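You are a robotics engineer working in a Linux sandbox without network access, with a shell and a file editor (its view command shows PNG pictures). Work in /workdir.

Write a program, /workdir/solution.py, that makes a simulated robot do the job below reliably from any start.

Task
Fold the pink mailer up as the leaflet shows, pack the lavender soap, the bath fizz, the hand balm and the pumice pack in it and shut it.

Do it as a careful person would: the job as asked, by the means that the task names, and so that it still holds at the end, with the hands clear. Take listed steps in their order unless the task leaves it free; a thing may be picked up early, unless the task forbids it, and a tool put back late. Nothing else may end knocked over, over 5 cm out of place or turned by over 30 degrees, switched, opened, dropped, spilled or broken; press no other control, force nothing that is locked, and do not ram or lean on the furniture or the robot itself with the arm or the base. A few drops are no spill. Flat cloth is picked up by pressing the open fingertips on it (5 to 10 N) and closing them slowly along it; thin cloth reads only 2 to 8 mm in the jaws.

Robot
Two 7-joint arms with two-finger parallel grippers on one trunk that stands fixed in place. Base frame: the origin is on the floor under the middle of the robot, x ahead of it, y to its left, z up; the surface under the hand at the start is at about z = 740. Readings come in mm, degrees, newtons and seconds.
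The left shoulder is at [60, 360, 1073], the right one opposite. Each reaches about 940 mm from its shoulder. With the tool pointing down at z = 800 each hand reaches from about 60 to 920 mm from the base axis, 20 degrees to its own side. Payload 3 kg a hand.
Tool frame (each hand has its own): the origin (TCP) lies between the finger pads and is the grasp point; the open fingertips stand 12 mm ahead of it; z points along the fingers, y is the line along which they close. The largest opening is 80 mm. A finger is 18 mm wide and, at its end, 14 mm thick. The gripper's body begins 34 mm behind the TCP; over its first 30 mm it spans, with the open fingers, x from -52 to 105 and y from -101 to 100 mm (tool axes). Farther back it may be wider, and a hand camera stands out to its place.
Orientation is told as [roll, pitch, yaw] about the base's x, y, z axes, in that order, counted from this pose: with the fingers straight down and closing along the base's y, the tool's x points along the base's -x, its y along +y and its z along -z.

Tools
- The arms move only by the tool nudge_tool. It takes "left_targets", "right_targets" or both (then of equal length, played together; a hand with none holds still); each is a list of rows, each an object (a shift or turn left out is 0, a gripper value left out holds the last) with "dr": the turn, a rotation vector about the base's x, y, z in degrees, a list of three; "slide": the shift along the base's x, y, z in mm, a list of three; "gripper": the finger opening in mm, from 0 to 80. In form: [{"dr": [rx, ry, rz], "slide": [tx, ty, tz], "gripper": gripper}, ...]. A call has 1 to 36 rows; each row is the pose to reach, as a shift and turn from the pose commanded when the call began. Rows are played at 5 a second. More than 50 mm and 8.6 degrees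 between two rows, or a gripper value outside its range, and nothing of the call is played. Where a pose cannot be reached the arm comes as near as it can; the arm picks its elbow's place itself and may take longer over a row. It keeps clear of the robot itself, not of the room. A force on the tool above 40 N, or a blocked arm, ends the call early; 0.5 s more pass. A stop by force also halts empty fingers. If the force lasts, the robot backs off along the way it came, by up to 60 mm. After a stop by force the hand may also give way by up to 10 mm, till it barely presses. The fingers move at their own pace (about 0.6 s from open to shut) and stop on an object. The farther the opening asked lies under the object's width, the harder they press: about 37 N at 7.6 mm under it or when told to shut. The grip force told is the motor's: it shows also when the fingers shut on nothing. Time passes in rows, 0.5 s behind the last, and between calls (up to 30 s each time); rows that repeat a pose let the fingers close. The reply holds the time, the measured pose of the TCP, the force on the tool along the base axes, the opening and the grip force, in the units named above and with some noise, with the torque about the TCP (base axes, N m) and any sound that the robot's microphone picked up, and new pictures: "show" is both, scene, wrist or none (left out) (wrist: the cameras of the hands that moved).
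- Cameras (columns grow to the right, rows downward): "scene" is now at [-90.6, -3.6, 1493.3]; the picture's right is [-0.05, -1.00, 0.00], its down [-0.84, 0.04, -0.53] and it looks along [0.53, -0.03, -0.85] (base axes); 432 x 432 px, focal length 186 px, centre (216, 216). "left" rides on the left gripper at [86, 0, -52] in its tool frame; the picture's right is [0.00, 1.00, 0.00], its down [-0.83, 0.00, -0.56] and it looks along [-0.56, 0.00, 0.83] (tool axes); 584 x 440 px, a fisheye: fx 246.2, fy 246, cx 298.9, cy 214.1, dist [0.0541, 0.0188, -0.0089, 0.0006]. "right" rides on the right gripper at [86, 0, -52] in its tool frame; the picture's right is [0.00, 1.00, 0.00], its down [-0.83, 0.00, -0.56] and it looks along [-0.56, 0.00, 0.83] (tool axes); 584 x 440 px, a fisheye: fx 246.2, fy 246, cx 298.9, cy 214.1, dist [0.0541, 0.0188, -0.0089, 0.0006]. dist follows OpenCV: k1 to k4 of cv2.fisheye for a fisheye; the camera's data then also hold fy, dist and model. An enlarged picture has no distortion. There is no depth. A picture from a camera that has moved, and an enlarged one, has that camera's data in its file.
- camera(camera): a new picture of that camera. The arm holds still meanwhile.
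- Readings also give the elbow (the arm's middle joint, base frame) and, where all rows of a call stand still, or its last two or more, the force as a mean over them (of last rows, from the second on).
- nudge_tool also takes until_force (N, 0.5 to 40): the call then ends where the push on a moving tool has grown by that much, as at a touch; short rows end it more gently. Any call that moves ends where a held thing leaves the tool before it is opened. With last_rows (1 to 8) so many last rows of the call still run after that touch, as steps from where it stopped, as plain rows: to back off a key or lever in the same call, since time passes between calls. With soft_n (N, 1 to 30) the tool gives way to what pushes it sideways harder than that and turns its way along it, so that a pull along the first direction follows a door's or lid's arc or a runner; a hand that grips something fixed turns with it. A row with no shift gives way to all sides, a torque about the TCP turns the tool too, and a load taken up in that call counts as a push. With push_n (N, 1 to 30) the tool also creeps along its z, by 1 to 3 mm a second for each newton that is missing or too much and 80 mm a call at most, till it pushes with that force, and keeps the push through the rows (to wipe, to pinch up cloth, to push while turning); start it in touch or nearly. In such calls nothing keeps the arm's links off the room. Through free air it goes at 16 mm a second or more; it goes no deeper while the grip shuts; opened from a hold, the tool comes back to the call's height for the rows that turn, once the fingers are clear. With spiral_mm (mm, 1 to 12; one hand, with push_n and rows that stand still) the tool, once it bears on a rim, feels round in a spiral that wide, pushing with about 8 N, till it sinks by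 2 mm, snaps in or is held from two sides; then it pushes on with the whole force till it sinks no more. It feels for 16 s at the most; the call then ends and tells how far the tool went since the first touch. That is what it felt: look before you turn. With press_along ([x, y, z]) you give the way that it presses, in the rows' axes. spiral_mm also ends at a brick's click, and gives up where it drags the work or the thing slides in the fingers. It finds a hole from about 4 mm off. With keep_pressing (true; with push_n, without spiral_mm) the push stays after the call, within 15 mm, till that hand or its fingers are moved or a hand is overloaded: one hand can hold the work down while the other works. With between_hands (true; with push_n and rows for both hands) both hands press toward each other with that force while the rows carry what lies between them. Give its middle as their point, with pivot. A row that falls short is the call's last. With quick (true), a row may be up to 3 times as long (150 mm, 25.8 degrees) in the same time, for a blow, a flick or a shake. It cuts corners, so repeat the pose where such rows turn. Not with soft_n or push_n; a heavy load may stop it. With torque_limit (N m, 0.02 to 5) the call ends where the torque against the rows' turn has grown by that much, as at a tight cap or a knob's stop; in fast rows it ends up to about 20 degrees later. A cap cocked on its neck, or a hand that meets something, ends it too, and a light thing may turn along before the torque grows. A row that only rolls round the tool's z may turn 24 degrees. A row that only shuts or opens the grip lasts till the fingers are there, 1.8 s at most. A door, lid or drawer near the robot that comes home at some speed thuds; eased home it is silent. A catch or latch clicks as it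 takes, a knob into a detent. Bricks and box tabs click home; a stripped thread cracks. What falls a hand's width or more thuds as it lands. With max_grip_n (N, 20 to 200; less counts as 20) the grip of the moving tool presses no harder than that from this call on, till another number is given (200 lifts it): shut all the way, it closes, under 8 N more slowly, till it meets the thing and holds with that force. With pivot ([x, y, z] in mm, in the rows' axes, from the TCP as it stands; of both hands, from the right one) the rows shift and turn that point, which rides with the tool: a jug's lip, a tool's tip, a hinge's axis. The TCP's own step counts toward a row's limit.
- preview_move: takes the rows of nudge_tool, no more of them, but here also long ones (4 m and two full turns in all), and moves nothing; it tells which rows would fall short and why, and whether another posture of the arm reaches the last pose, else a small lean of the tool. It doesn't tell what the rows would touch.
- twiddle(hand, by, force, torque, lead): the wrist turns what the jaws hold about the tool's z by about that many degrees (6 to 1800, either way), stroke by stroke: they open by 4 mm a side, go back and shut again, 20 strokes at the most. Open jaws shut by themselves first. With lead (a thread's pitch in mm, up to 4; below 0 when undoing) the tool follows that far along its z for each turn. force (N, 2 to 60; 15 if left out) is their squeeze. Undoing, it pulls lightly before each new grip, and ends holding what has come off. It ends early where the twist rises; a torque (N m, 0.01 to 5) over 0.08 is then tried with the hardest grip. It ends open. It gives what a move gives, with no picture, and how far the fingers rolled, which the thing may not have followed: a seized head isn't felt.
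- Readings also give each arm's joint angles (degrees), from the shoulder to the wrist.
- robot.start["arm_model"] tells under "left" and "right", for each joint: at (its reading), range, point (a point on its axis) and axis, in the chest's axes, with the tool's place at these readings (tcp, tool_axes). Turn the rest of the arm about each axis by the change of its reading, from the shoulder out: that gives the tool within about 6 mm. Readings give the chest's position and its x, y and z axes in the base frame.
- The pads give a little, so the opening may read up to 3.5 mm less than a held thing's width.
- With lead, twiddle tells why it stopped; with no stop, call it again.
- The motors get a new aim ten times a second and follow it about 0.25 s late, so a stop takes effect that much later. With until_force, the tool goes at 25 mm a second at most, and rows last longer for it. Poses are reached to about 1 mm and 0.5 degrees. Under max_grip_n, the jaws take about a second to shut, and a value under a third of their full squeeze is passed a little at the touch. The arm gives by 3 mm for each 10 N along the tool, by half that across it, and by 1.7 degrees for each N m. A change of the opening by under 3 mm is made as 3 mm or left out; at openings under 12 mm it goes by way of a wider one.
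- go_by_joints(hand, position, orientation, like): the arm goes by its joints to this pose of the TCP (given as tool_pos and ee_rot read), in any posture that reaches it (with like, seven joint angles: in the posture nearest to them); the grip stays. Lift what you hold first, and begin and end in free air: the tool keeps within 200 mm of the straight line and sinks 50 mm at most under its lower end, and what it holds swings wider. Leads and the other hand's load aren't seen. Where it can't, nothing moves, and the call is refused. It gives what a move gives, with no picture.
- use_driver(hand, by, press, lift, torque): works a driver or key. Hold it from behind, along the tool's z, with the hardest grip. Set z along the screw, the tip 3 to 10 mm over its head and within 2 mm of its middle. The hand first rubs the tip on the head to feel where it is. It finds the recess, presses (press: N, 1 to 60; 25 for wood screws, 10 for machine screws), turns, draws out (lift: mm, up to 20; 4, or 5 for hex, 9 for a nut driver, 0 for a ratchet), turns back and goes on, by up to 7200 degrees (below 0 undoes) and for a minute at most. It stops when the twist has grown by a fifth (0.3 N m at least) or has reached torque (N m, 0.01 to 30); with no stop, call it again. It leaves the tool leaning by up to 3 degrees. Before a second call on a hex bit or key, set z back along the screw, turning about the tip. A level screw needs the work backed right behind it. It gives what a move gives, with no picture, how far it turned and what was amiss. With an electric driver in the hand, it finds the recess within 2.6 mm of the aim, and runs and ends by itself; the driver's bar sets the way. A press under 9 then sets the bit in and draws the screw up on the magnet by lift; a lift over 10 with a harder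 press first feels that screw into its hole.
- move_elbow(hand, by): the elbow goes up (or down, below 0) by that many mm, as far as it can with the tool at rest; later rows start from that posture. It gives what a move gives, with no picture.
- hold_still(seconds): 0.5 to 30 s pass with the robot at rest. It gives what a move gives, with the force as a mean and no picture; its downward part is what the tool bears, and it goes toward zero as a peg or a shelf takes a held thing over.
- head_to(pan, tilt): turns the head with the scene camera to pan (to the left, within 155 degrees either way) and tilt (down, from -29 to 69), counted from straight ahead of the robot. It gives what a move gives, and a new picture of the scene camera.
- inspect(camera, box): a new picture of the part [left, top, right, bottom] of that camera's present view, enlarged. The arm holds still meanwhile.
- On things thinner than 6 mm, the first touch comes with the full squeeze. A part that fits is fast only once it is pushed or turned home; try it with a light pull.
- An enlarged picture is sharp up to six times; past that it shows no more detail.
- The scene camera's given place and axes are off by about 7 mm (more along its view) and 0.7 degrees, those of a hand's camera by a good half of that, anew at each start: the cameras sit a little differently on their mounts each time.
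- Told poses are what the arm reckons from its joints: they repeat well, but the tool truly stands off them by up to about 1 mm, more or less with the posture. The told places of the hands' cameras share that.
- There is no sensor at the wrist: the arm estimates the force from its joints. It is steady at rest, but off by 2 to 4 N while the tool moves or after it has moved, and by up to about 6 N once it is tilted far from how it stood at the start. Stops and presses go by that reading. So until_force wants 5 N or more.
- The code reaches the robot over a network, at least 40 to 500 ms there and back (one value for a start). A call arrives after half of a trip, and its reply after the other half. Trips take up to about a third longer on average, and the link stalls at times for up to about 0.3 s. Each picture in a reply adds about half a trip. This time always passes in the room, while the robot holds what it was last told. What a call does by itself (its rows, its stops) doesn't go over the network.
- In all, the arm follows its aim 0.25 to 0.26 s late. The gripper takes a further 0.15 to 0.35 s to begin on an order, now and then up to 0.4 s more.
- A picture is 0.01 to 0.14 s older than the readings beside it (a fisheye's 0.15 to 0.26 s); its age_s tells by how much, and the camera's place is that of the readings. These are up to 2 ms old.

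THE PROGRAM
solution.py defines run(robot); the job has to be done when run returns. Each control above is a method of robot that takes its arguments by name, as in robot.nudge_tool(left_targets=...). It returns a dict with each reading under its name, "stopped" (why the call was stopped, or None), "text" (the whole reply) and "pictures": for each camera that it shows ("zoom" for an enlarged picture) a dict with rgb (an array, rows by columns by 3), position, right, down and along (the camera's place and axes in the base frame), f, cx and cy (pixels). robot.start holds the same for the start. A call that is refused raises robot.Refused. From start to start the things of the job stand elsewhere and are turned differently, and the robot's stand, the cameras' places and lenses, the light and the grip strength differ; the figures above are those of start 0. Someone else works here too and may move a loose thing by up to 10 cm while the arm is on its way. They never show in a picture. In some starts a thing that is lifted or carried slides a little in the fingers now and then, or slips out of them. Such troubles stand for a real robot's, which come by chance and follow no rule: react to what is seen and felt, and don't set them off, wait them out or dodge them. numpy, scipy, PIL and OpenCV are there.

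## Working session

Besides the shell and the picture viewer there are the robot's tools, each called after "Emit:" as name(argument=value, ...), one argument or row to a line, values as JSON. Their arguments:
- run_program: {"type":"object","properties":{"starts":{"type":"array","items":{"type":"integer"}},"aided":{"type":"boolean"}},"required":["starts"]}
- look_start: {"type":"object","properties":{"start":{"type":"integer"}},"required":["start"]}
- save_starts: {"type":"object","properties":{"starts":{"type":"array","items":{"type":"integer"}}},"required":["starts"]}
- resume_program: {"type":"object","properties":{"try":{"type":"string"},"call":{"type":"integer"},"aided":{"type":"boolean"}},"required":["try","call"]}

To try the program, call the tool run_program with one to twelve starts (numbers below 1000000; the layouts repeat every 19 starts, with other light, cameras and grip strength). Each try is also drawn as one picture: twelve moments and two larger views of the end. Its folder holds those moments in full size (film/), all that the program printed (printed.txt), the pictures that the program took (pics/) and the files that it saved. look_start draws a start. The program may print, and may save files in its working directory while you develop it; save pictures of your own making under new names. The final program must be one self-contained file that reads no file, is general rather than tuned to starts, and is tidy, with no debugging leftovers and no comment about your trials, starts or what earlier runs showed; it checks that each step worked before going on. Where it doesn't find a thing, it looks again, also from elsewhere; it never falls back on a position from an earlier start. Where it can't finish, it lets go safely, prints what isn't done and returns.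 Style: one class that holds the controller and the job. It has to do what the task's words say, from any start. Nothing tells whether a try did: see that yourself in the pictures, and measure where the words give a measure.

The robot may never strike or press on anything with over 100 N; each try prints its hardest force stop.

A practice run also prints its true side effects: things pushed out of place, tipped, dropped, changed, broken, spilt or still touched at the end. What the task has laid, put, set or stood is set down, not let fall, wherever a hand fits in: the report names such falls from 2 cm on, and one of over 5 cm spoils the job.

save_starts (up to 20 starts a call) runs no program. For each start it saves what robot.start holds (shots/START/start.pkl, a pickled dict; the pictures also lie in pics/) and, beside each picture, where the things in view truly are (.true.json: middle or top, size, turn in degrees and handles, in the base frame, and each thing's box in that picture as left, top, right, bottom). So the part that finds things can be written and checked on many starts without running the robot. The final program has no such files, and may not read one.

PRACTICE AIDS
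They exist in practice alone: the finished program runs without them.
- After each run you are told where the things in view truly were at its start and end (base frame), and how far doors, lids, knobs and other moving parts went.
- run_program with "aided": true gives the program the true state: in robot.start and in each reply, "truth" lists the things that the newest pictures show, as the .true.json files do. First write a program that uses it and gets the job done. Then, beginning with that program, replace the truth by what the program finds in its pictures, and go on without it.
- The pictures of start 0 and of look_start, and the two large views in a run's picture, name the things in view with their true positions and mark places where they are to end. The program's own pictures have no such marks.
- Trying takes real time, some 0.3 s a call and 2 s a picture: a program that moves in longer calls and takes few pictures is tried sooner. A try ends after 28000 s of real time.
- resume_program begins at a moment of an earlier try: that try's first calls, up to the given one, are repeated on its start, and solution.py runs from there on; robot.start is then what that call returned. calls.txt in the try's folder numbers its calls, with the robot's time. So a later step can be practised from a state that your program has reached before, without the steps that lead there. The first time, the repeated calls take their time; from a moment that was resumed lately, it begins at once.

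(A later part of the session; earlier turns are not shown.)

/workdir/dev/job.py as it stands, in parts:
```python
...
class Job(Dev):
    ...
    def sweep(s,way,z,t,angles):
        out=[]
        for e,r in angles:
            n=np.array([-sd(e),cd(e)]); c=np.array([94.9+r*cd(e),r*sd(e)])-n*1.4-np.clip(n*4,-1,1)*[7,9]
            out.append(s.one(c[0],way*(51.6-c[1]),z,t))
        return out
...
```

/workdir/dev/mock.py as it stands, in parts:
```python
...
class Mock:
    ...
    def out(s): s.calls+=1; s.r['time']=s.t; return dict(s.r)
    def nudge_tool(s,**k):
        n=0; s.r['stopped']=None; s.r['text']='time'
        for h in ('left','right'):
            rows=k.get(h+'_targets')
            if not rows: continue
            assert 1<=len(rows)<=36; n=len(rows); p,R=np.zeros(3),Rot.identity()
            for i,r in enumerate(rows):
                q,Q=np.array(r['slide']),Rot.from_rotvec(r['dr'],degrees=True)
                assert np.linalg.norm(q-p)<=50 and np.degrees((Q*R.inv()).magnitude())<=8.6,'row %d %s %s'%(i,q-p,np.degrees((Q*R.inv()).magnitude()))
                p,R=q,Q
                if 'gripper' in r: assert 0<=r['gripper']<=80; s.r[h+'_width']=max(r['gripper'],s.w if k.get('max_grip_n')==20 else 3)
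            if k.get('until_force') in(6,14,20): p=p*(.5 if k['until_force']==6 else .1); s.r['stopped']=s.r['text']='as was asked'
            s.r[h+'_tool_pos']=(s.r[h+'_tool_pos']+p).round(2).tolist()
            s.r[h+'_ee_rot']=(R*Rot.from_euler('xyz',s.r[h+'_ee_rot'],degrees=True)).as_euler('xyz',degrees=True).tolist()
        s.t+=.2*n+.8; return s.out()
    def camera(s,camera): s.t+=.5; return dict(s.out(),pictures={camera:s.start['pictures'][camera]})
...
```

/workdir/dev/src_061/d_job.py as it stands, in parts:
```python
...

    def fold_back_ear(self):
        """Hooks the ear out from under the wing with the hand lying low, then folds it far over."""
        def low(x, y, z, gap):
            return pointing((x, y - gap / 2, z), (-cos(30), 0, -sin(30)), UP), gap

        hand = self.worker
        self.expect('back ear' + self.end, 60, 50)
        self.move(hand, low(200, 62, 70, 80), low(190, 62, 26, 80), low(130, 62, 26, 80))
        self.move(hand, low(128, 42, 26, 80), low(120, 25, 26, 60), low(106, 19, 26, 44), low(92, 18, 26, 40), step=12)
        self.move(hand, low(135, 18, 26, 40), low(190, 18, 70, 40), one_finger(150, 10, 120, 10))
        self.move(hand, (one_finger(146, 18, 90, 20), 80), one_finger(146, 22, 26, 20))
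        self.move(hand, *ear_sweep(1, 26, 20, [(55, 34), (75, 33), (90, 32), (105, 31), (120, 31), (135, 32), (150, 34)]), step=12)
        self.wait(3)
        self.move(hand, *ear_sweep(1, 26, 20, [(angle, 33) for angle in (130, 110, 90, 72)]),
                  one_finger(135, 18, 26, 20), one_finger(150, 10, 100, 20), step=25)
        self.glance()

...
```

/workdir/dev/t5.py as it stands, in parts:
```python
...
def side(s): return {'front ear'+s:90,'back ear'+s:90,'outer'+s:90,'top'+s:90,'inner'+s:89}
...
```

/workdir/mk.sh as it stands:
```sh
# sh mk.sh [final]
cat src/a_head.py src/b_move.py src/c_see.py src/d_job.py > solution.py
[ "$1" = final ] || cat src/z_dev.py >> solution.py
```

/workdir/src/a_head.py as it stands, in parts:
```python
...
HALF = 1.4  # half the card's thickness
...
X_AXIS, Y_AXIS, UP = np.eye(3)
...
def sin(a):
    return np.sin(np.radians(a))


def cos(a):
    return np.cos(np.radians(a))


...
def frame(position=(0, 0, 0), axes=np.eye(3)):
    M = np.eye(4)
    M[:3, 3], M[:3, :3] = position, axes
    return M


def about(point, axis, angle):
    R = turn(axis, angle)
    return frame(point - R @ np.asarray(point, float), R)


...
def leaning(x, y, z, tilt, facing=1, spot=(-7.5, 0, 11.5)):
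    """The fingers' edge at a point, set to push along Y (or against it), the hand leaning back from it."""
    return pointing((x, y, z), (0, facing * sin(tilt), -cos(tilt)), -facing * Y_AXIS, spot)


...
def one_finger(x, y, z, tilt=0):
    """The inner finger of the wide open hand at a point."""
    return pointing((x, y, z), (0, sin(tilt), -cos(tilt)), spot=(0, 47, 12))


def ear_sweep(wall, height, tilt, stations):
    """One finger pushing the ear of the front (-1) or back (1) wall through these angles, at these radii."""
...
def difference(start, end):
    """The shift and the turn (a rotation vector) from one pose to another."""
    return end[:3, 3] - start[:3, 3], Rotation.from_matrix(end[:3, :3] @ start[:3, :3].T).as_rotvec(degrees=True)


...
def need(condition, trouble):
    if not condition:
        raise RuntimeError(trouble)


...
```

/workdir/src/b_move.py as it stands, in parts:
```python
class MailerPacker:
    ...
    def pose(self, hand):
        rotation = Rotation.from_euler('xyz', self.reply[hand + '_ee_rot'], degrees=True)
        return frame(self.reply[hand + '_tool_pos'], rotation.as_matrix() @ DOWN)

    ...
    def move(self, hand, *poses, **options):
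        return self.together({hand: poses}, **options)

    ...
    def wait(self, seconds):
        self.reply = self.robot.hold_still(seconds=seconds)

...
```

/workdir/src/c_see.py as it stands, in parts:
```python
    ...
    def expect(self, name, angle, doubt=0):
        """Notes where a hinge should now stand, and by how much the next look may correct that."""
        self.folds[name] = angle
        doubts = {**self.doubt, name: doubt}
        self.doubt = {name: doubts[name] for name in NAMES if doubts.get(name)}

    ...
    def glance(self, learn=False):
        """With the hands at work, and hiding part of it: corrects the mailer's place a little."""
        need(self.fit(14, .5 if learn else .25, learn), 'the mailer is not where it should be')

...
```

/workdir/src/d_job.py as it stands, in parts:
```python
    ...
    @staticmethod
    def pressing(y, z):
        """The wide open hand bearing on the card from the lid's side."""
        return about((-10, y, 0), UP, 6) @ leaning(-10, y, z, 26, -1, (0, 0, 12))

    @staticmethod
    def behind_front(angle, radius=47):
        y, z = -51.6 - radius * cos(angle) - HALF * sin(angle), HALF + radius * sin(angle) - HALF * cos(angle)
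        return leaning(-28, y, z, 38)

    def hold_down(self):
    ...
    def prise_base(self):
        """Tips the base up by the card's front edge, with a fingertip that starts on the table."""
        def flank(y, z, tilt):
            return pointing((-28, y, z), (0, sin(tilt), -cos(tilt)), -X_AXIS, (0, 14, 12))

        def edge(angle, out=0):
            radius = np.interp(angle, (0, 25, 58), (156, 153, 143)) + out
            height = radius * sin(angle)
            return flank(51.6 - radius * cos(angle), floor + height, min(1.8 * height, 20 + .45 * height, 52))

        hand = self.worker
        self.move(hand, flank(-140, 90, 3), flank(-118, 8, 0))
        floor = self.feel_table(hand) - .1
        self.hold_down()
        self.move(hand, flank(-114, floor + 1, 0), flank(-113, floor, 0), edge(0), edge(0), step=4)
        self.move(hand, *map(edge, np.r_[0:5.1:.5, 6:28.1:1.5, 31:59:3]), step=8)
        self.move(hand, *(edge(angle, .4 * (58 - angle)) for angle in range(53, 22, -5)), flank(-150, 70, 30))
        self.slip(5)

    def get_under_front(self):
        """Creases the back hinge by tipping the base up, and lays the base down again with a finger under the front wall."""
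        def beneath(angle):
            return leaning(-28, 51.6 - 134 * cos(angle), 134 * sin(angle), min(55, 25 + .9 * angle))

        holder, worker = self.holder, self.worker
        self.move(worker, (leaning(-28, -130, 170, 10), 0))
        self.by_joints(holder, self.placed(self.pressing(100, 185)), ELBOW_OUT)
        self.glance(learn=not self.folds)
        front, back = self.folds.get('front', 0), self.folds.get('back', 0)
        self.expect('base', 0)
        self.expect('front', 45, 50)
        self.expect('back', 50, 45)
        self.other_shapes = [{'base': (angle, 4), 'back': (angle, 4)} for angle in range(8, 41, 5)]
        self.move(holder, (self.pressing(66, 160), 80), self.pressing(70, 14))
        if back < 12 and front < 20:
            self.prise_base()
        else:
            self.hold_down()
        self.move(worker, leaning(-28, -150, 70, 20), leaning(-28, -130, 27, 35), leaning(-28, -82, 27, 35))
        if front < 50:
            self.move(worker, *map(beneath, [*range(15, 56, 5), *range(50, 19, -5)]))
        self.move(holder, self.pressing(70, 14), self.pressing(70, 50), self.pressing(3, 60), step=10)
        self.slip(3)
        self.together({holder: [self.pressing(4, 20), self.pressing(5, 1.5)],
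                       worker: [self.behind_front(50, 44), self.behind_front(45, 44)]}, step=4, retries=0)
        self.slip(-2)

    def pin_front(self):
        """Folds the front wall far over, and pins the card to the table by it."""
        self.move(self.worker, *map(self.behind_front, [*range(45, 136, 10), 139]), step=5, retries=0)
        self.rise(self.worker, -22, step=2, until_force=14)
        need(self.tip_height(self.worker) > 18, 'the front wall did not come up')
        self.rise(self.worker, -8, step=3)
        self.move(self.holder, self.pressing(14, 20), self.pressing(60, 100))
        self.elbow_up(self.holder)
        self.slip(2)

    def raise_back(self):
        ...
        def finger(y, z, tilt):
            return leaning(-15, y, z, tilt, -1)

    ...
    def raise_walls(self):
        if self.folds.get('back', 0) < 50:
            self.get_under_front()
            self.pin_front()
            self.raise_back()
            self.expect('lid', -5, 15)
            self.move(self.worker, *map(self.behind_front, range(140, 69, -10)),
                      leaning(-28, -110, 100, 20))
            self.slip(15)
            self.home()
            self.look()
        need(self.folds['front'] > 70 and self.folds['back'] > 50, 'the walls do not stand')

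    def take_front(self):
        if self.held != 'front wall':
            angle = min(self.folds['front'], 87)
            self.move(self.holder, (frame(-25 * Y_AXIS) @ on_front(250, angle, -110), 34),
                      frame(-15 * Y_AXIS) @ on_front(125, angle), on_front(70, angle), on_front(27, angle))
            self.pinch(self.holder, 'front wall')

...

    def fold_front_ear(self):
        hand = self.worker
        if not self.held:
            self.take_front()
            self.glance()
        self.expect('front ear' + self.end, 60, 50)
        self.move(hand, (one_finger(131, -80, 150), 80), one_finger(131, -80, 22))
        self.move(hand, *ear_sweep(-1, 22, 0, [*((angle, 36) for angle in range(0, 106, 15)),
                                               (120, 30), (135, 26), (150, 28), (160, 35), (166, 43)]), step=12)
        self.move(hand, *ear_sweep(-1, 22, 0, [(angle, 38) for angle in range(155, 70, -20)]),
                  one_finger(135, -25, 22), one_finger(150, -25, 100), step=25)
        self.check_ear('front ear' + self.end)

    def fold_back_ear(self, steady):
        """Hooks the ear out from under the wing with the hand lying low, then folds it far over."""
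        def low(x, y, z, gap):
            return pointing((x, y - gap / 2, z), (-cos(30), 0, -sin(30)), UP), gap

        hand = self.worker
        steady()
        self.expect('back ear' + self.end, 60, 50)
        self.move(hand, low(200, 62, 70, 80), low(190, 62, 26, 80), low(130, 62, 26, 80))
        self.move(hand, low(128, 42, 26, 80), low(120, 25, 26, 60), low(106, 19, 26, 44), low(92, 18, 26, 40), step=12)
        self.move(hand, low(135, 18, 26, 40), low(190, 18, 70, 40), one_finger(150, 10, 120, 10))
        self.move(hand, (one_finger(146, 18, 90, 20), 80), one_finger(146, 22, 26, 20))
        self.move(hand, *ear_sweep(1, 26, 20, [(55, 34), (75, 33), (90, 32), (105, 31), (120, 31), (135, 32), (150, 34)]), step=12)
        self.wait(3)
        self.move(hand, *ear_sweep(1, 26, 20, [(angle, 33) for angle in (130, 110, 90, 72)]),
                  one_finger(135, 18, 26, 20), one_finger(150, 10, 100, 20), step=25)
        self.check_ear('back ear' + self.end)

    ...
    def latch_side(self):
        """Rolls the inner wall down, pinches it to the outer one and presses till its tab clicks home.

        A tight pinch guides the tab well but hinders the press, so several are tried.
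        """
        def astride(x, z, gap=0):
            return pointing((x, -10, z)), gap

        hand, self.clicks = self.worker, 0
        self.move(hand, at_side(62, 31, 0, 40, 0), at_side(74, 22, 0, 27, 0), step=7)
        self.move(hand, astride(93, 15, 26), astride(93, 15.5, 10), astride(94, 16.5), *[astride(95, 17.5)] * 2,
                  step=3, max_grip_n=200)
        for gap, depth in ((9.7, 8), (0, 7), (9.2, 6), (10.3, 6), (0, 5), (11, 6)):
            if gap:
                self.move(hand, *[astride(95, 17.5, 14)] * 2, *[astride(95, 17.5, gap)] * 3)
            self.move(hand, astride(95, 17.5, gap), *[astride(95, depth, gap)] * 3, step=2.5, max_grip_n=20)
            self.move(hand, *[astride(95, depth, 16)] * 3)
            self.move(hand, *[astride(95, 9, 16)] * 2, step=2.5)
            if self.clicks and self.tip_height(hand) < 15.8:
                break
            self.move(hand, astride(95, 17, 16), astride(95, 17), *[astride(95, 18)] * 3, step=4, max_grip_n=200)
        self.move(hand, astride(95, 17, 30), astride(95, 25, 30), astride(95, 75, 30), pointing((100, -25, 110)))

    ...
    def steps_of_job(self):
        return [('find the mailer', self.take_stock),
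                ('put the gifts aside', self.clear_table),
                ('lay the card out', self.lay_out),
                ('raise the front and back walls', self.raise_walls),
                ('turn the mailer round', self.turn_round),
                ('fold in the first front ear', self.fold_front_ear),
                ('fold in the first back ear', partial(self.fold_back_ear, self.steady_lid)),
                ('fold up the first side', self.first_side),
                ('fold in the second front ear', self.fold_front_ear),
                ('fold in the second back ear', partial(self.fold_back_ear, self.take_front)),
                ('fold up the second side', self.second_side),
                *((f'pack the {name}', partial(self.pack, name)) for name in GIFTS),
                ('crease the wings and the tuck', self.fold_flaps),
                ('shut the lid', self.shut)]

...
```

```bash
cd /workdir; cp -r src dev/src_076; awk '/^== 7 /,/^== 8 /' runs/076_start12/log.txt | cut -c1-200; awk '/^== 10 /,/^== 11 /' runs/076_start12/log.txt | cut -c1-260;  awk '/^== 10 /,/^== 11 /' runs/076_start13/log.txt | cut -c1-260
```

```text
== 7 fold up the first side call 186 t=318
187 t322 lift_side:1118 R[-110 54 160.2] F[2 -0 -1] w2.9 q[-68 73 74] L[250 -10 44.4] F[-2 3 3] w0.0 box[-5 -2 40 0] li=-6 ba=92 ou+=3 fe+=-4 
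188 t323 lift_side:1119 L[206 -10 43.4] F[-1 2 2] w0.0 box[-5 -2 40 -0] li=-6 be-=64 fe-=85 ba=91 
189 t324 lift_side:1120 R[-71 55 142.6] F[-4 2 6] w2.9 q[-54 58 72] L[188 -10 57.1] F[-2 2 1] w0.0 box[1 -10 1 1] in-=12 to-=17 ou-=28 li=4 be-=68 fe-=85 
190 t327 lift_side:1122 L[122 -10 92.3] F[-1 3 1] w49.9 box[1 -11 1 -0] in-=11 to-=18 li=3 
191 t329 lift_side:1123 L[80 -10 47.0] F[-2 0 5] w50.2 box[0 -11 0 -0] in-=21 ba=83 
192 t330 first_side:1178 R[-70 44 142.8] F[-1 2 3] w2.9 q[-55 58 72] box[1 -8 0 -0] to-=94 in-=18 li=8 fr=84 
193 t332 latch_side:1148 L[87 -10 23.0] F[-3 2 4] w25.5 box[0 -6 1 -0] in-=59 to-=97 li=6 fr=85 NOTE stopped in row 5 (left hand): the held thing left the tool; the commanded pose is now the measured 
    q [-4 30 32 136 -43 23 66] [-56 58 72 143 -4 6 -87]
194 t333 latch_side:1148 R[-72 46 143.0] F[1 -2 -2] w2.9 q[-56 58 72] box[-1 -5 1 -0] in-=60 to-=97 li=6 fr=86 
195 t334 latch_side:1148 L[88 -10 22.3] F[-3 1 3] w25.5 box[-1 -5 1 -0] in-=61 to-=98 li=6 fr=86 
196 t336 latch_side:1149 L[95 -10 18.5] F[-6 3 7] w9.1 box[-0 -4 1 -0] in-=110 to-=70 li=6 fr=86 
197 t340 latch_side:1153 L[94 -10 18.9] F[-2 2 0] w10.4 box[-0 -2 1 -0] in-=109 to-=69 li=5 fr=86 
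198 t342 latch_side:1154 L[94 -9 14.5] F[1 -1 19] w9.6 box[-1 -2 1 -0] in-=87 to-=93 li=4 fr=88 NOTE heard: click
199 t345 latch_side:1155 L[94 -9 14.6] F[-2 1 1] w15.6 box[-1 -1 1 -0] in-=87 li=4 fr=88 
200 t346 latch_side:1156 L[94 -9 14.5] F[-1 -0 17] w15.6 box[-1 -1 1 -0] in-=87 li=4 fr=88 
201 t347 latch_side:1160 L[101 -25 110.0] F[-3 1 2] w29.6 box[-1 -1 1 -0] li=4 in-=87 
202 t348 free_lid:1104 R[-72 53 145.1] F[-0 1 -3] w2.9 q[-55 58 72] box[-1 -2 3 -0] in-=87 
203 t350 free_lid:1105 R[-72 53 145.0] F[-0 1 -2] w55.6 q[-55 58 72] box[-2 -1 0 -0] in-=87 
204 t351 free_lid:1107 R[-128 55 186.5] F[-1 2 -2] w55.6 q[-69 55 80] box[-2 -1 0 -0] in-=87 fr=88 
  elbow right [-41 14 55 137 67 45 -131] None ['right hand out of reach, approached as far as the arm can: row 1']
206 t355 free_lid:1109 R[-191 -51 194.5] F[0 2 -2] w55.6 box[-2 -1 0 -0] in-=87 fr=88 ba=90 
207 t356 home:440 L[178 -30 166.7] F[-4 1 2] w29.6 R[-237 -48 223.3] F[0 0 -2] w55.6 box[-2 -1 0 -0] in-=87 fr=88 
  tidied left [5 -29 0 153 -0 55 5] 
  tidied right [4 -29 0 153 0 55 5] 
# f17 check_side:1168 ok=1 seen 0.85 n518 cpu0.2 at[470 -1 270] err[1.2 -0.5 -0.2] li=1/?(0.3)
== 8 fold in the second front ear call 212 t=361
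== 10 fold up the second side call 233 t=399
234 t404 lift_side:1118 L[-81 -52 41.1] F[4 2 2] w2.9 R[250 -10 44.8] F[1 1 -1] w0.0 box[-5 -0 37 -0] in-=87 fr=88 ba=89 
235 t405 lift_side:1119 R[206 -10 44.1] F[3 1 -1] w0.0 box[-6 -1 37 -0] in-=87 fr=88 ba=89 
236 t406 lift_side:1120 L[-72 -52 27.2] F[2 1 2] w2.9 R[188 -10 57.3] F[3 1 -2] w0.0 box[-2 1 1 -0] in+=9 in-=87 to+=10 fr=88 ou+=31 fe+=84 
237 t408 lift_side:1122 R[121 -10 92.8] F[2 -1 1] w49.9 box[-3 0 1 -0] in+=12 to+=14 in-=87 fr=88 
238 t410 lift_side:1123 R[80 -11 46.6] F[1 2 3] w50.2 box[-2 -0 1 -0] to+=99 in+=12 in-=87 fr=88 
239 t412 latch_side:1148 R[87 -10 23.1] F[-2 1 2] w27.3 box[-1 -0 1 -1] in+=57 to+=99 in-=87 fr=88 
240 t414 latch_side:1149 R[94 -10 19.8] F[-2 0 7] w9.1 box[-1 -0 1 -1] in+=110 to+=70 in-=87 fr=88 
241 t417 latch_side:1153 R[94 -10 20.0] F[-1 0 -2] w9.9 box[-1 -0 1 -1] in+=110 to+=69 in-=87 fr=88 
242 t419 latch_side:1154 R[94 -10 14.9] F[0 0 0] w9.6 box[-1 -1 1 -1] in-=87 fr=88 NOTE heard: click | stopped in row 6 (right hand): the held thing left the tool; the commanded pose is now the measured one
    q [36 22 2 144 -11 12 -41] [-2 31 29 136 -44 22 64]
243 t420 latch_side:1154 L[-71 -52 27.0] F[2 2 2] w2.9 box[-1 -1 1 -0] in-=87 fr=88 
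244 t421 latch_side:1154 R[94 -9 14.8] F[2 -4 18] w9.6 box[-1 -1 1 -0] in-=87 fr=88 
245 t423 latch_side:1155 R[94 -9 15.4] F[1 -1 -0] w15.6 box[-1 -0 1 -0] in-=87 fr=88 
246 t424 latch_side:1156 R[94 -9 14.9] F[0 -1 14] w15.6 box[-1 -1 1 -0] in-=87 fr=88 
247 t426 latch_side:1160 R[100 -25 109.3] F[1 -1 0] w29.6 box[-1 -0 2 -0] in-=87 fr=89 
248 t428 free_front:1029 L[-71 -52 26.9] F[4 2 0] w35.9 box[-1 -1 0 -0] in-=87 fr=89 
249 t429 free_front:1031 L[-70 -52 114.8] F[3 2 1] w35.9 box[-1 -1 0 -0] in-=87 
250 t432 home:440 L[-333 -35 280.7] F[4 2 3] w35.9 R[175 -31 165.4] F[-0 2 -2] w29.6 box[-1 -1 0 -0] fr=89 ba=89 
  tidied right [5 -28 -0 153 -0 55 5] 
# f21 check_side:1168 ok=1 seen 0.84 n480 cpu0.2 at[471 -2 271] err[2.1 -0.9 0.0] li=-1/?(0.4)
== 11 pack the lavender soap call 254 t=435
== 10 fold up the second side call 230 t=382
231 t386 lift_side:1118 L[-78 -52 38.9] F[-0 -0 -1] w2.8 R[250 -10 44.0] F[-1 3 -0] w0.0 box[-6 1 35 -0] fr=88 ba=90 
232 t387 lift_side:1119 R[207 -10 44.0] F[-0 4 -2] w0.0 box[-7 0 36 -0] fr=88 ba=90 
233 t389 lift_side:1120 L[-69 -52 25.4] F[-3 1 -0] w2.8 R[189 -10 56.6] F[1 3 -3] w0.0 box[-2 1 2 0] in+=10 to+=11 fr=88 ou+=30 fe+=85 
234 t391 lift_side:1122 R[122 -10 92.7] F[2 2 0] w49.3 box[-2 0 1 -0] in+=11 to+=14 fr=88 
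235 t393 lift_side:1123 R[80 -10 47.3] F[-0 1 2] w49.6 box[-1 0 1 -0] to+=99 in+=11 fr=88 
236 t395 latch_side:1148 R[88 -10 22.4] F[-1 -0 2] w26.9 box[-1 -0 1 -1] in+=58 to+=99 fr=88 
237 t397 latch_side:1149 R[94 -9 21.1] F[-3 4 8] w9.0 box[-1 0 1 -0] in+=109 to+=71 fr=87 
238 t400 latch_side:1153 R[94 -10 21.2] F[-1 2 0] w10.4 box[-1 -0 1 -0] in+=109 to+=69 fr=87 
239 t401 latch_side:1154 R[94 -10 21.3] F[-1 2 -1] w9.2 box[-1 0 1 -0] in+=110 to+=70 fr=88 NOTE stopped in row 1 (right hand): the held thing left the tool; the commanded pose is now the measured one
    q [20 26 12 136 -24 17 -36] [8 31 20 129 -26 24 50]
240 t403 latch_side:1154 L[-70 -52 26.7] F[2 -1 -1] w2.8 box[-2 0 2 -1] in+=109 to+=69 fr=88 
241 t405 latch_side:1154 R[93 -9 17.1] F[-3 -3 21] w10.4 box[-2 0 1 -1] in+=109 to+=70 fr=87 
242 t408 latch_side:1155 R[92 -9 17.9] F[-1 1 1] w16.2 box[-3 1 2 -0] in+=109 to+=70 fr=88 
243 t409 latch_side:1156 R[93 -9 17.1] F[-5 -1 19] w16.2 box[-3 1 1 -0] in+=108 to+=70 fr=88 
244 t411 latch_side:1159 R[93 -10 18.0] F[-4 2 0] w9.0 box[-2 0 2 -1] in+=110 to+=70 fr=88 
245 t414 latch_side:1154 R[93 -9 16.4] F[-1 -4 23] w9.2 box[-2 1 1 -0] in+=103 to+=77 fr=88 
246 t416 latch_side:1155 R[93 -9 16.7] F[1 2 2] w16.2 box[-4 1 2 -0] in+=101 to+=78 fr=88 
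247 t417 latch_side:1156 R[93 -9 14.8] F[-2 -1 14] w16.2 box[-3 1 2 -0] fr=88 NOTE heard: click
248 t420 latch_side:1160 R[99 -24 109.7] F[-1 1 -0] w30.2 box[-3 1 4 -0] fr=89 
249 t421 free_front:1029 L[-70 -52 27.3] F[-0 -0 0] w35.8 box[-3 0 0 -0] fr=89 
250 t422 free_front:1031 L[-70 -52 114.9] F[-0 1 -1] w35.8 box[-3 0 0 -0]  
251 t425 home:440 L[-327 -93 279.9] F[-0 0 -1] w35.8 R[332 -92 280.2] F[-1 -1 -0] w30.2 box[-3 0 0 -0]  
# f20 check_side:1168 ok=1 seen 0.83 n601 cpu0.2 at[523 4 -90] err[-0.2 -1.9 -0.3] li=-3/?(0.2)
== 11 pack the lavender soap call 254 t=425
```

```bash
cd /workdir; python3 - <<'E'
import re
p='src/d_job.py'; s=open(p).read()
def rep(a,b,n=1):
    global s
    assert s.count(a)==n,(a,s.count(a)); s=s.replace(a,b)
rep('''    def pressing(y, z):
        """The wide open hand bearing on the card from the lid's side."""
        return about((-10, y, 0), UP, 6) @ leaning(-10, y, z, 26, -1, (0, 0, 12))

    @staticmethod
    def behind_front(angle, radius=47):
        y, z = -51.6 - radius * cos(angle) - HALF * sin(angle), HALF + radius * sin(angle) - HALF * cos(angle)
        return leaning(-28, y, z, 38)
''','''    def pressing(y, z, yaw=6):
        """The wide open hand bearing on the card from the lid's side."""
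        return about((-10, y, 0), UP, yaw) @ leaning(-10, y, z, 26, -1, (0, 0, 12))

    @staticmethod
    def behind_front(angle, radius=47):
        """The fingers behind the front wall; as it goes over, the wrist leans away from the other one."""
        y, z = -51.6 - radius * cos(angle) - HALF * sin(angle), HALF + radius * sin(angle) - HALF * cos(angle)
        return about((54, y, z), Y_AXIS, np.interp(angle, (50, 95), (0, 16))) @ leaning(40, y, z, 38)
''')
rep("return leaning(-28, 51.6 - 134 * cos(angle)","return leaning(40, 51.6 - 134 * cos(angle)")
rep("leaning(-28, -150, 70, 20), leaning(-28, -130, 27, 35), leaning(-28, -82, 27, 35))","leaning(40, -150, 70, 20), leaning(40, -130, 27, 35), leaning(40, -82, 27, 35))")
rep("self.pressing(70, 50), self.pressing(3, 60), step=10)","self.pressing(70, 50), self.pressing(13, 60, 19), step=10)")
rep("[self.pressing(4, 20), self.pressing(5, 1.5)]","[self.pressing(14, 20, 19), self.pressing(15, 1.5, 19)]")
rep("self.pressing(14, 20), self.pressing(60, 100))","self.pressing(24, 20, 19), self.pressing(60, 100))")
rep("return leaning(-15, y, z, tilt, -1)","return leaning(25, y, z, tilt, -1)")
rep('''            self.move(self.worker, *map(self.behind_front, range(140, 69, -10)),
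                      leaning(-28, -110, 100, 20))
''','''            self.move(self.worker, *map(self.behind_front, range(140, 69, -10)), leaning(20, -110, 100, 20))
''')
rep('''    def fold_front_ear(self):
        hand = self.worker
        if not self.held:
            self.take_front()
            self.glance()
''','''    def steady_front(self):
        if not self.held:
            self.take_front()
            self.glance()

    def push_ear(self, sweep):
        self.move(self.worker, *sweep, step=12)
        lag, _ = difference(self.pose(self.worker), self.aim[self.worker])
        need(np.linalg.norm(lag) < 6, 'the ear is jammed')

    def fold_front_ear(self):
        hand = self.worker
        self.steady_front()
''')
rep('''        self.move(hand, *ear_sweep(-1, 22, 0, [*((angle, 36) for angle in range(0, 106, 15)),
                                               (120, 30), (135, 26), (150, 28), (160, 35), (166, 43)]), step=12)
''','''        self.push_ear(ear_sweep(-1, 22, 0, [*((angle, 36) for angle in range(0, 106, 15)),
                                            (120, 30), (135, 26), (150, 28), (160, 35), (166, 43)]))
''')
rep('''    def fold_back_ear(self, steady):''','''    def fold_back_ear(self):''')
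rep('''        hand = self.worker
        steady()
        self.expect('back ear' + self.end, 60, 50)
        self.move(hand, low(200, 62, 70, 80), low(190, 62, 26, 80), low(130, 62, 26, 80))
''','''        def sweep(*stations):
            return [frame(.6 * slack * Y_AXIS) @ pose for pose in ear_sweep(1, 26, 20, stations)]

        hand = self.worker
        self.steady_front()
        slack = np.clip(90 - self.folds['back'], 0, 25)
        self.expect('back', self.folds['back'], 8)
        self.expect('back ear' + self.end, 60, 50)
        self.move(hand, *(low(x, 62 + .8 * slack, z, 80) for x, z in ((200, 70), (190, 26), (130, 26))))
''')
rep('''        self.move(hand, (one_finger(146, 18, 90, 20), 80), one_finger(146, 22, 26, 20))
        self.move(hand, *ear_sweep(1, 26, 20, [(55, 34), (75, 33), (90, 32), (105, 31), (120, 31), (135, 32), (150, 34)]), step=12)
        self.wait(3)
        self.move(hand, *ear_sweep(1, 26, 20, [(angle, 33) for angle in (130, 110, 90, 72)]),
''','''        self.move(hand, (one_finger(150, 18, 90, 20), 80), one_finger(150, 22 + .8 * slack, 26, 20))
        self.push_ear(sweep((55, 34), (75, 33), (90, 32), (105, 31), (120, 31), (135, 32), (150, 34)))
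        self.wait(3)
        self.move(hand, *sweep(*((angle, 33) for angle in (130, 110, 90, 72))),
''')
rep("((9.7, 8), (0, 7), (9.2, 6), (10.3, 6), (0, 5), (11, 6))","((0, 7), (9.7, 7), (0, 5), (9.2, 6), (10.3, 6), (11, 6))")
rep('''                  step=3, max_grip_n=200)
        for gap''','''                  step=3, max_grip_n=200)
        need(self.reply[hand + '_width'] > 5, 'the side is not between the fingers')
        for gap''')
rep("partial(self.fold_back_ear, self.steady_lid)","self.fold_back_ear")
rep("partial(self.fold_back_ear, self.take_front)","self.fold_back_ear")
open(p,'w').write(s)
E
sh mk.sh; python3 dev/mock.py; grep -h "latch_side:1149" runs/076_*/log.txt | cut -c1-120
```

```text
Could not fold up the first side: the side is not between the fingers
Could not fold up the second side: the side is not between the fingers
Could not shut the lid: the lid is not down
Could not shut the lid: the lid is not down
Could not shut the lid: the lid is not down
Could not shut the lid: the lid is not down
Not done: shut the lid
t=603
mock: 338 calls, 603 s
166 t267 latch_side:1149 L[95 -9 18.5] F[-2 0 3] w9.2 box[-0 -6 1 0] in-=109 to-=71 li=6 fr=84 
214 t354 latch_side:1149 R[93 -10 20.8] F[-5 -0 9] w16.7 box[2 -1 0 -0] to+=78 fr=87 
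170 t319 latch_side:1149 R[95 -10 17.5] F[1 2 -2] w2.7 box[0 -4 2 -0] ou+=6 be+=54 to+=33 li=7 fr=82 
229 t431 latch_side:1149 R[95 -10 17.9] F[-0 2 -1] w2.7 box[-1 -3 2 -0] ou+=6 be+=54 to+=33 li=6 fr=82 
286 t542 latch_side:1149 R[95 -10 17.9] F[0 1 -1] w2.7 box[0 -5 1 -0] ou+=6 be+=54 to+=33 li=7 fr=82 
343 t651 latch_side:1149 R[95 -10 17.6] F[-2 1 1] w2.7 box[-1 -3 1 -0] ou+=6 be+=54 to+=33 li=6 fr=82 
196 t336 latch_side:1149 L[95 -10 18.5] F[-6 3 7] w9.1 box[-0 -4 1 -0] in-=110 to-=70 li=6 fr=86 
240 t414 latch_side:1149 R[94 -10 19.8] F[-2 0 7] w9.1 box[-1 -0 1 -1] in+=110 to+=70 in-=87 fr=88 
190 t312 latch_side:1149 L[94 -10 18.5] F[3 -2 9] w9.2 box[-0 -1 0 -0] in-=109 to-=71 fr=85 
237 t397 latch_side:1149 R[94 -9 21.1] F[-3 4 8] w9.0 box[-1 0 1 -0] in+=109 to+=71 fr=87 
156 t282 latch_side:1149 L[95 -9 18.2] F[-1 -0 2] w9.4 box[1 0 0 -1] in-=109 to-=71 li=4 fr=85 
204 t372 latch_side:1149 R[95 -9 19.3] F[0 -0 11] w9.1 box[-1 0 1 0] in+=110 to+=70 fr=87 
167 t259 latch_side:1149 L[95 -10 17.7] F[-2 2 -1] w9.1 box[0 -7 1 -1] in-=110 to-=70 li=8 wi-=3 fr=85 
215 t341 latch_side:1149 R[94 -10 19.3] F[-1 -3 5] w9.1 box[-1 -2 1 0] in+=110 to+=70 fr=87 
158 t249 latch_side:1149 R[93 -9 18.8] F[-6 -0 4] w9.2 box[-2 -6 1 -0] in+=109 to+=71 li=8 fr=84 
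206 t332 latch_side:1149 L[94 -10 19.6] F[-1 -2 10] w9.2 box[-0 -2 1 -0] in-=107 to-=73 fr=87 
147 t272 latch_side:1149 R[94 -10 17.5] F[-4 0 -1] w2.6 box[0 -6 2 -0] ou+=5 be+=54 to+=33 li=6 fr=82 
206 t378 latch_side:1149 R[94 -10 17.7] F[-2 1 -1] w2.9 box[0 -5 2 0] ou+=6 be+=54 to+=33 li=7 fr=83 
263 t480 latch_side:1149 R[95 -10 17.7] F[-2 -0 -0] w2.6 box[0 -7 2 -0] be+=54 ou+=6 to+=33 li=8 fr=83 
320 t583 latch_side:1149 R[95 -10 17.9] F[-3 1 -0] w2.6 box[1 -7 2 0] ou+=6 be+=54 to+=33 li=8 fr=82 
158 t289 latch_side:1149 L[95 -10 17.6] F[-2 2 -0] w2.7 box[-0 -2 1 -0] ou-=6 be-=54 to-=32 li=5 fr=83 
217 t393 latch_side:1149 L[95 -10 17.6] F[-3 2 -0] w2.7 box[-0 -4 1 0] ou-=7 be-=54 to-=32 li=7 fr=82 
274 t491 latch_side:1149 L[94 -10 17.5] F[-3 3 -1] w2.7 box[-1 -4 1 -0] ou-=7 be-=54 to-=32 li=7 fr=83 
331 t590 latch_side:1149 L[95 -9 17.4] F[-2 2 -0] w2.7 box[-1 -4 1 0] ou-=7 be-=54 to-=32 li=7 fr=82 
187 t356 latch_side:1149 L[96 -10 17.6] F[1 1 2] w9.3 box[0 0 1 -1] in-=110 to-=70 li=4 fr=84 
228 t435 latch_side:1149 R[95 -9 19.8] F[-3 -0 3] w9.3 box[-1 -1 1 -0] in+=108 to+=72 fr=87 
156 t264 latch_side:1149 R[95 -10 17.6] F[-2 2 2] w2.9 box[-1 0 2 0] be+=54 to+=33 li=3 fr=81 
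215 t366 latch_side:1149 R[95 -10 17.1] F[0 0 2] w0.0 box[-2 -10 1 -1] be+=54 fe+=81 ou+=4 to+=33 li=10 ba=84 
272 t461 latch_side:1149 R[95 -10 17.7] F[1 -1 2] w0.0 box[-1 -10 1 -1] fe+=79 be+=54 ou+=3 to+=33 li=10 ba=83 
329 t557 latch_side:1149 R[95 -9 17.6] F[1 -1 1] w0.0 box[-1 -10 1 -0] fe+=71 be+=54 ou+=3 to+=33 li=10 ba=83 
```

```bash
cd /workdir; sed -i 's/one_finger(150, 22 + .8 \* slack, 26, 20)/one_finger(150, 22 + 1.3 * slack, 26, 20)/' src/d_job.py
python3 - <<'E'
p='/workdir/dev/mock.py'; s=open(p).read()
s=s.replace("        s.t+=.2*n+.8; return s.out()","        import traceback\n        if any(f.name=='latch_side' for f in traceback.extract_stack()):\n            for h in('left','right'):\n                if h+'_targets' in k: s.r[h+'_width']=max(s.r[h+'_width'],9.2)\n        s.t+=.2*n+.8; return s.out()")
open(p,'w').write(s)
E
sh mk.sh; python3 dev/mock.py
```

```text
Could not shut the lid: the lid is not down
Could not shut the lid: the lid is not down
Could not shut the lid: the lid is not down
Could not shut the lid: the lid is not down
Not done: shut the lid
t=693
mock: 388 calls, 693 s
```

Emit:
run_program(
  starts=[19,20,21,22,23,24,25,27,28,30,33,36],
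  aided=true,
)

```text
start 19: the program ran to its end; ended at 551 s after 335 calls; force stops 2, the hardest at 40 N; side effects: none; picture: runs/077_start19/film.png
truly, at the start (base frame, mm): pink mailer middle [569.0, 51.0, 741.0], turned 107.0 degrees; lavender soap middle [646.0, 360.0, 749.0], turned -19.0 degrees; pink mailer inside top [565.0, 50.0, 743.0], turned 107.0 degrees; bath fizz middle [756.0, 259.0, 749.0], turned -115.0 degrees; hand balm middle [773.0, -296.0, 749.0], turned -80.0 degrees; pumice pack middle [549.0, -321.0, 749.0], turned 126.0 degrees; pink mailer right inner wall middle [511.0, 233.0, 741.0], turned to 0.0 degrees (shut 90.0, open 0.0); pink mailer right front ear middle [609.0, 187.0, 741.0], turned to -0.0 degrees (shut 90.0, open 0.0); pink mailer right wall top middle [521.0, 203.0, 741.0], turned to -0.0 degrees (shut 90.0, open 0.0); pink mailer left lid wing middle [449.0, -100.0, 741.0], turned to 0.0 degrees (shut 90.0, open 0.0); pink mailer right outer wall middle [530.0, 173.0, 741.0], turned to -0.0 degrees (shut 90.0, open 0.0); pink mailer left back ear middle [528.0, -85.0, 741.0], turned to 0.0 degrees (shut 90.0, open 0.0); pink mailer left inner wall middle [626.0, -132.0, 741.0], turned to -0.0 degrees (shut 90.0, open 0.0); pink mailer left wall top middle [616.0, -102.0, 741.0], turned to -0.0 degrees (shut 90.0, open 0.0); pink mailer left outer wall middle [607.0, -71.0, 741.0], turned to -0.0 degrees (shut 90.0, open 0.0); pink mailer right back ear middle [458.0, 139.0, 741.0], turned to 0.0 degrees (shut 90.0, open 0.0)
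truly, at the end (base frame, mm): pink mailer middle [491.0, 6.0, 741.0], turned -93.0 degrees; pink mailer left wall top middle [495.0, 101.0, 800.0], turned to 89.8 degrees (shut 90.0, open 0.0); pink mailer right wall top middle [486.0, -89.0, 800.0], turned to 89.8 degrees (shut 90.0, open 0.0); pink mailer left outer wall middle [495.0, 104.0, 771.0], turned to 89.5 degrees (shut 90.0, open 0.0); pink mailer left inner wall middle [495.0, 97.0, 771.0], turned to 89.5 degrees (shut 90.0, open 0.0); pink mailer right outer wall middle [486.0, -93.0, 771.0], turned to 89.5 degrees (shut 90.0, open 0.0); pink mailer left lid wing middle [496.0, 90.0, 776.0], turned to 97.9 degrees (shut 90.0, open 0.0); pink mailer right inner wall middle [486.0, -86.0, 771.0], turned to 89.5 degrees (shut 90.0, open 0.0); pink mailer right lid wing middle [488.0, -76.0, 777.0], turned to 103.3 degrees (shut 90.0, open 0.0); pink mailer lid middle [491.0, 6.0, 797.0], turned to 91.5 degrees (shut 90.0, open 0.0); pink mailer front wall middle [439.0, 8.0, 770.0], turned to 89.3 degrees (shut 90.0, open 0.0); pink mailer tuck flap middle [442.0, 8.0, 769.0], turned to 88.0 degrees (shut 90.0, open 0.0); pink mailer back wall middle [542.0, 3.0, 771.0], turned to 91.2 degrees (shut 90.0, open 0.0)
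truly, parts that move: pink mailer right inner wall turns from 90 (shut) to 0 (open) degrees: 0 at the start, 0 to 108.1 on the way, 89.5 at the end; pink mailer right front ear turns from 90 (shut) to 0 (open) degrees: -0 at the start, -15.2 to 162.4 on the way, 89.4 at the end; pink mailer right wall top turns from 90 (shut) to 0 (open) degrees: -0 at the start, -0 to 99.2 on the way, 89.8 at the end; pink mailer left lid wing turns from 90 (shut) to 0 (open) degrees: 0 at the start, -0.2 to 171.8 on the way, 97.9 at the end; pink mailer right outer wall turns from 90 (shut) to 0 (open) degrees: -0 at the start, -0 to 90.4 on the way, 89.5 at the end; pink mailer left back ear turns from 90 (shut) to 0 (open) degrees: 0 at the start, -2.2 to 151.3 on the way, 89.5 at the end; pink mailer left inner wall turns from 90 (shut) to 0 (open) degrees: -0 at the start, -0 to 109.4 on the way, 89.5 at the end; pink mailer left wall top turns from 90 (shut) to 0 (open) degrees: -0 at the start, -0 to 98 on the way, 89.8 at the end
Could not raise the front and back walls: the front wall did not come up
The mailer is folded, packed and shut.
t=551

start 20: the program ran to its end; ended at 822 s after 499 calls; force stops 0; side effects: none; picture: runs/077_start20/film.png
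truly, at the start (base frame, mm): pink mailer middle [458.0, -13.0, 741.0], turned -99.0 degrees; lavender soap middle [377.0, 383.0, 749.0], turned 70.0 degrees; pink mailer inside top [462.0, -14.0, 743.0], turned -99.0 degrees; bath fizz middle [613.0, 409.0, 749.0], turned -116.0 degrees; hand balm middle [554.0, -239.0, 749.0], turned 6.0 degrees; pumice pack middle [454.0, -289.0, 749.0], turned 140.0 degrees; pink mailer left inner wall middle [488.0, 176.0, 741.0], turned to -0.0 degrees (shut 90.0, open 0.0); pink mailer left wall top middle [483.0, 145.0, 741.0], turned to -0.0 degrees (shut 90.0, open 0.0); pink mailer left outer wall middle [478.0, 113.0, 741.0], turned to -0.0 degrees (shut 90.0, open 0.0); pink mailer left back ear middle [555.0, 90.0, 741.0], turned to 0.0 degrees (shut 90.0, open 0.0); pink mailer left front ear middle [399.0, 115.0, 741.0], turned to -0.0 degrees (shut 90.0, open 0.0); pink mailer right lid wing middle [599.0, -145.0, 741.0], turned to 0.0 degrees (shut 90.0, open 0.0); pink mailer left lid wing middle [633.0, 68.0, 741.0], turned to 0.0 degrees (shut 90.0, open 0.0); pink mailer right back ear middle [518.0, -142.0, 741.0], turned to 0.0 degrees (shut 90.0, open 0.0); pink mailer right inner wall middle [428.0, -202.0, 741.0], turned to -0.0 degrees (shut 90.0, open 0.0); pink mailer right wall top middle [433.0, -171.0, 741.0], turned to -0.0 degrees (shut 90.0, open 0.0)
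truly, at the end (base frame, mm): pink mailer middle [479.0, 11.0, 741.0], turned -90.0 degrees; pink mailer left wall top middle [479.0, 107.0, 800.0], turned to 89.7 degrees (shut 90.0, open 0.0); pink mailer right wall top middle [480.0, -84.0, 800.0], turned to 90.3 degrees (shut 90.0, open 0.0); pink mailer left outer wall middle [479.0, 110.0, 771.0], turned to 89.5 degrees (shut 90.0, open 0.0); pink mailer left inner wall middle [479.0, 103.0, 771.0], turned to 89.6 degrees (shut 90.0, open 0.0); pink mailer left lid wing middle [480.0, 95.0, 776.0], turned to 97.9 degrees (shut 90.0, open 0.0); pink mailer right outer wall middle [480.0, -87.0, 771.0], turned to 89.5 degrees (shut 90.0, open 0.0); pink mailer right inner wall middle [480.0, -80.0, 771.0], turned to 89.0 degrees (shut 90.0, open 0.0); pink mailer right lid wing middle [481.0, -71.0, 777.0], turned to 103.3 degrees (shut 90.0, open 0.0); pink mailer lid middle [480.0, 11.0, 797.0], turned to 91.5 degrees (shut 90.0, open 0.0); pink mailer front wall middle [427.0, 11.0, 770.0], turned to 89.3 degrees (shut 90.0, open 0.0); pink mailer tuck flap middle [430.0, 11.0, 769.0], turned to 88.1 degrees (shut 90.0, open 0.0); pink mailer back wall middle [530.0, 12.0, 771.0], turned to 91.2 degrees (shut 90.0, open 0.0)
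truly, parts that move: pink mailer left inner wall turns from 90 (shut) to 0 (open) degrees: -0 at the start, -0 to 111.5 on the way, 89.6 at the end; pink mailer left wall top turns from 90 (shut) to 0 (open) degrees: -0 at the start, -0 to 90.3 on the way, 89.7 at the end; pink mailer left outer wall turns from 90 (shut) to 0 (open) degrees: -0 at the start, -0 to 90.5 on the way, 89.5 at the end; pink mailer left back ear turns from 90 (shut) to 0 (open) degrees: 0 at the start, -16.7 to 152.4 on the way, 89.5 at the end; pink mailer left front ear turns from 90 (shut) to 0 (open) degrees: -0 at the start, -5.6 to 164.9 on the way, 89.4 at the end; pink mailer right lid wing turns from 90 (shut) to 0 (open) degrees: 0 at the start, -0.7 to 172 on the way, 103.3 at the end; pink mailer left lid wing turns from 90 (shut) to 0 (open) degrees: 0 at the start, -0.3 to 171 on the way, 97.9 at the end; pink mailer right back ear turns from 90 (shut) to 0 (open) degrees: 0 at the start, -16.7 to 145.7 on the way, 89.5 at the end
Could not fold up the first side: the side has sprung open
Could not fold up the first side: the side has sprung open
Could not pack the bath fizz: stopped in row 1 (left hand): the held thing left the tool; the commanded pose is now the measured one
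Could not pack the bath fizz: stopped in row 1 (left hand): the held thing left the tool; the commanded pose is now the measured one
Could not pack the bath fizz: stopped in row 8 (left hand): the held thing left the tool; the commanded pose is now the measured one
Could not pack the pumice pack: stopped in row 4 (right hand): the held thing left the tool; the commanded pose is now the measured one
The mailer is folded, packed and shut.
t=821

start 21: the program ran to its end; ended at 628 s after 335 calls; force stops 0; side effects: none; picture: runs/077_start21/film.png
truly, at the start (base frame, mm): pink mailer middle [485.0, 48.0, 741.0], turned 122.0 degrees; lavender soap middle [521.0, 231.0, 749.0], turned 129.0 degrees; pink mailer inside top [482.0, 46.0, 743.0], turned 122.0 degrees; bath fizz middle [457.0, 378.0, 749.0], turned 69.0 degrees; hand balm middle [441.0, -362.0, 749.0], turned -98.0 degrees; pumice pack middle [623.0, -234.0, 749.0], turned -143.0 degrees; pink mailer left back ear middle [481.0, -93.0, 741.0], turned to 0.0 degrees (shut 90.0, open 0.0); pink mailer left inner wall middle [587.0, -114.0, 741.0], turned to -0.0 degrees (shut 90.0, open 0.0); pink mailer left lid wing middle [408.0, -128.0, 741.0], turned to 0.0 degrees (shut 90.0, open 0.0); pink mailer left wall top middle [570.0, -87.0, 741.0], turned to -0.0 degrees (shut 90.0, open 0.0); pink mailer left outer wall middle [553.0, -60.0, 741.0], turned to -0.0 degrees (shut 90.0, open 0.0); pink mailer right front ear middle [490.0, 189.0, 741.0], turned to -0.0 degrees (shut 90.0, open 0.0); pink mailer right inner wall middle [384.0, 210.0, 741.0], turned to 0.0 degrees (shut 90.0, open 0.0); pink mailer right wall top middle [400.0, 183.0, 741.0], turned to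 -0.0 degrees (shut 90.0, open 0.0); pink mailer right outer wall middle [418.0, 156.0, 741.0], turned to -0.0 degrees (shut 90.0, open 0.0); pink mailer back wall middle [417.0, 5.0, 741.0], turned to -0.0 degrees (shut 90.0, open 0.0)
truly, at the end (base frame, mm): pink mailer middle [477.0, 10.0, 741.0], turned -89.0 degrees; pink mailer left wall top middle [475.0, 105.0, 800.0], turned to 90.0 degrees (shut 90.0, open 0.0); pink mailer right wall top middle [479.0, -85.0, 800.0], turned to 90.2 degrees (shut 90.0, open 0.0); pink mailer left outer wall middle [475.0, 108.0, 771.0], turned to 89.5 degrees (shut 90.0, open 0.0); pink mailer left inner wall middle [475.0, 101.0, 771.0], turned to 89.3 degrees (shut 90.0, open 0.0); pink mailer left lid wing middle [476.0, 94.0, 776.0], turned to 98.4 degrees (shut 90.0, open 0.0); pink mailer right outer wall middle [479.0, -89.0, 771.0], turned to 89.5 degrees (shut 90.0, open 0.0); pink mailer right front ear middle [449.0, -86.0, 769.0], turned to 89.4 degrees (shut 90.0, open 0.0); pink mailer right inner wall middle [479.0, -82.0, 771.0], turned to 89.1 degrees (shut 90.0, open 0.0); pink mailer right lid wing middle [480.0, -72.0, 777.0], turned to 103.3 degrees (shut 90.0, open 0.0); pink mailer lid middle [477.0, 10.0, 797.0], turned to 91.5 degrees (shut 90.0, open 0.0); pink mailer front wall middle [425.0, 9.0, 770.0], turned to 89.3 degrees (shut 90.0, open 0.0); pink mailer tuck flap middle [428.0, 9.0, 769.0], turned to 88.1 degrees (shut 90.0, open 0.0); pink mailer back wall middle [528.0, 11.0, 771.0], turned to 91.2 degrees (shut 90.0, open 0.0)
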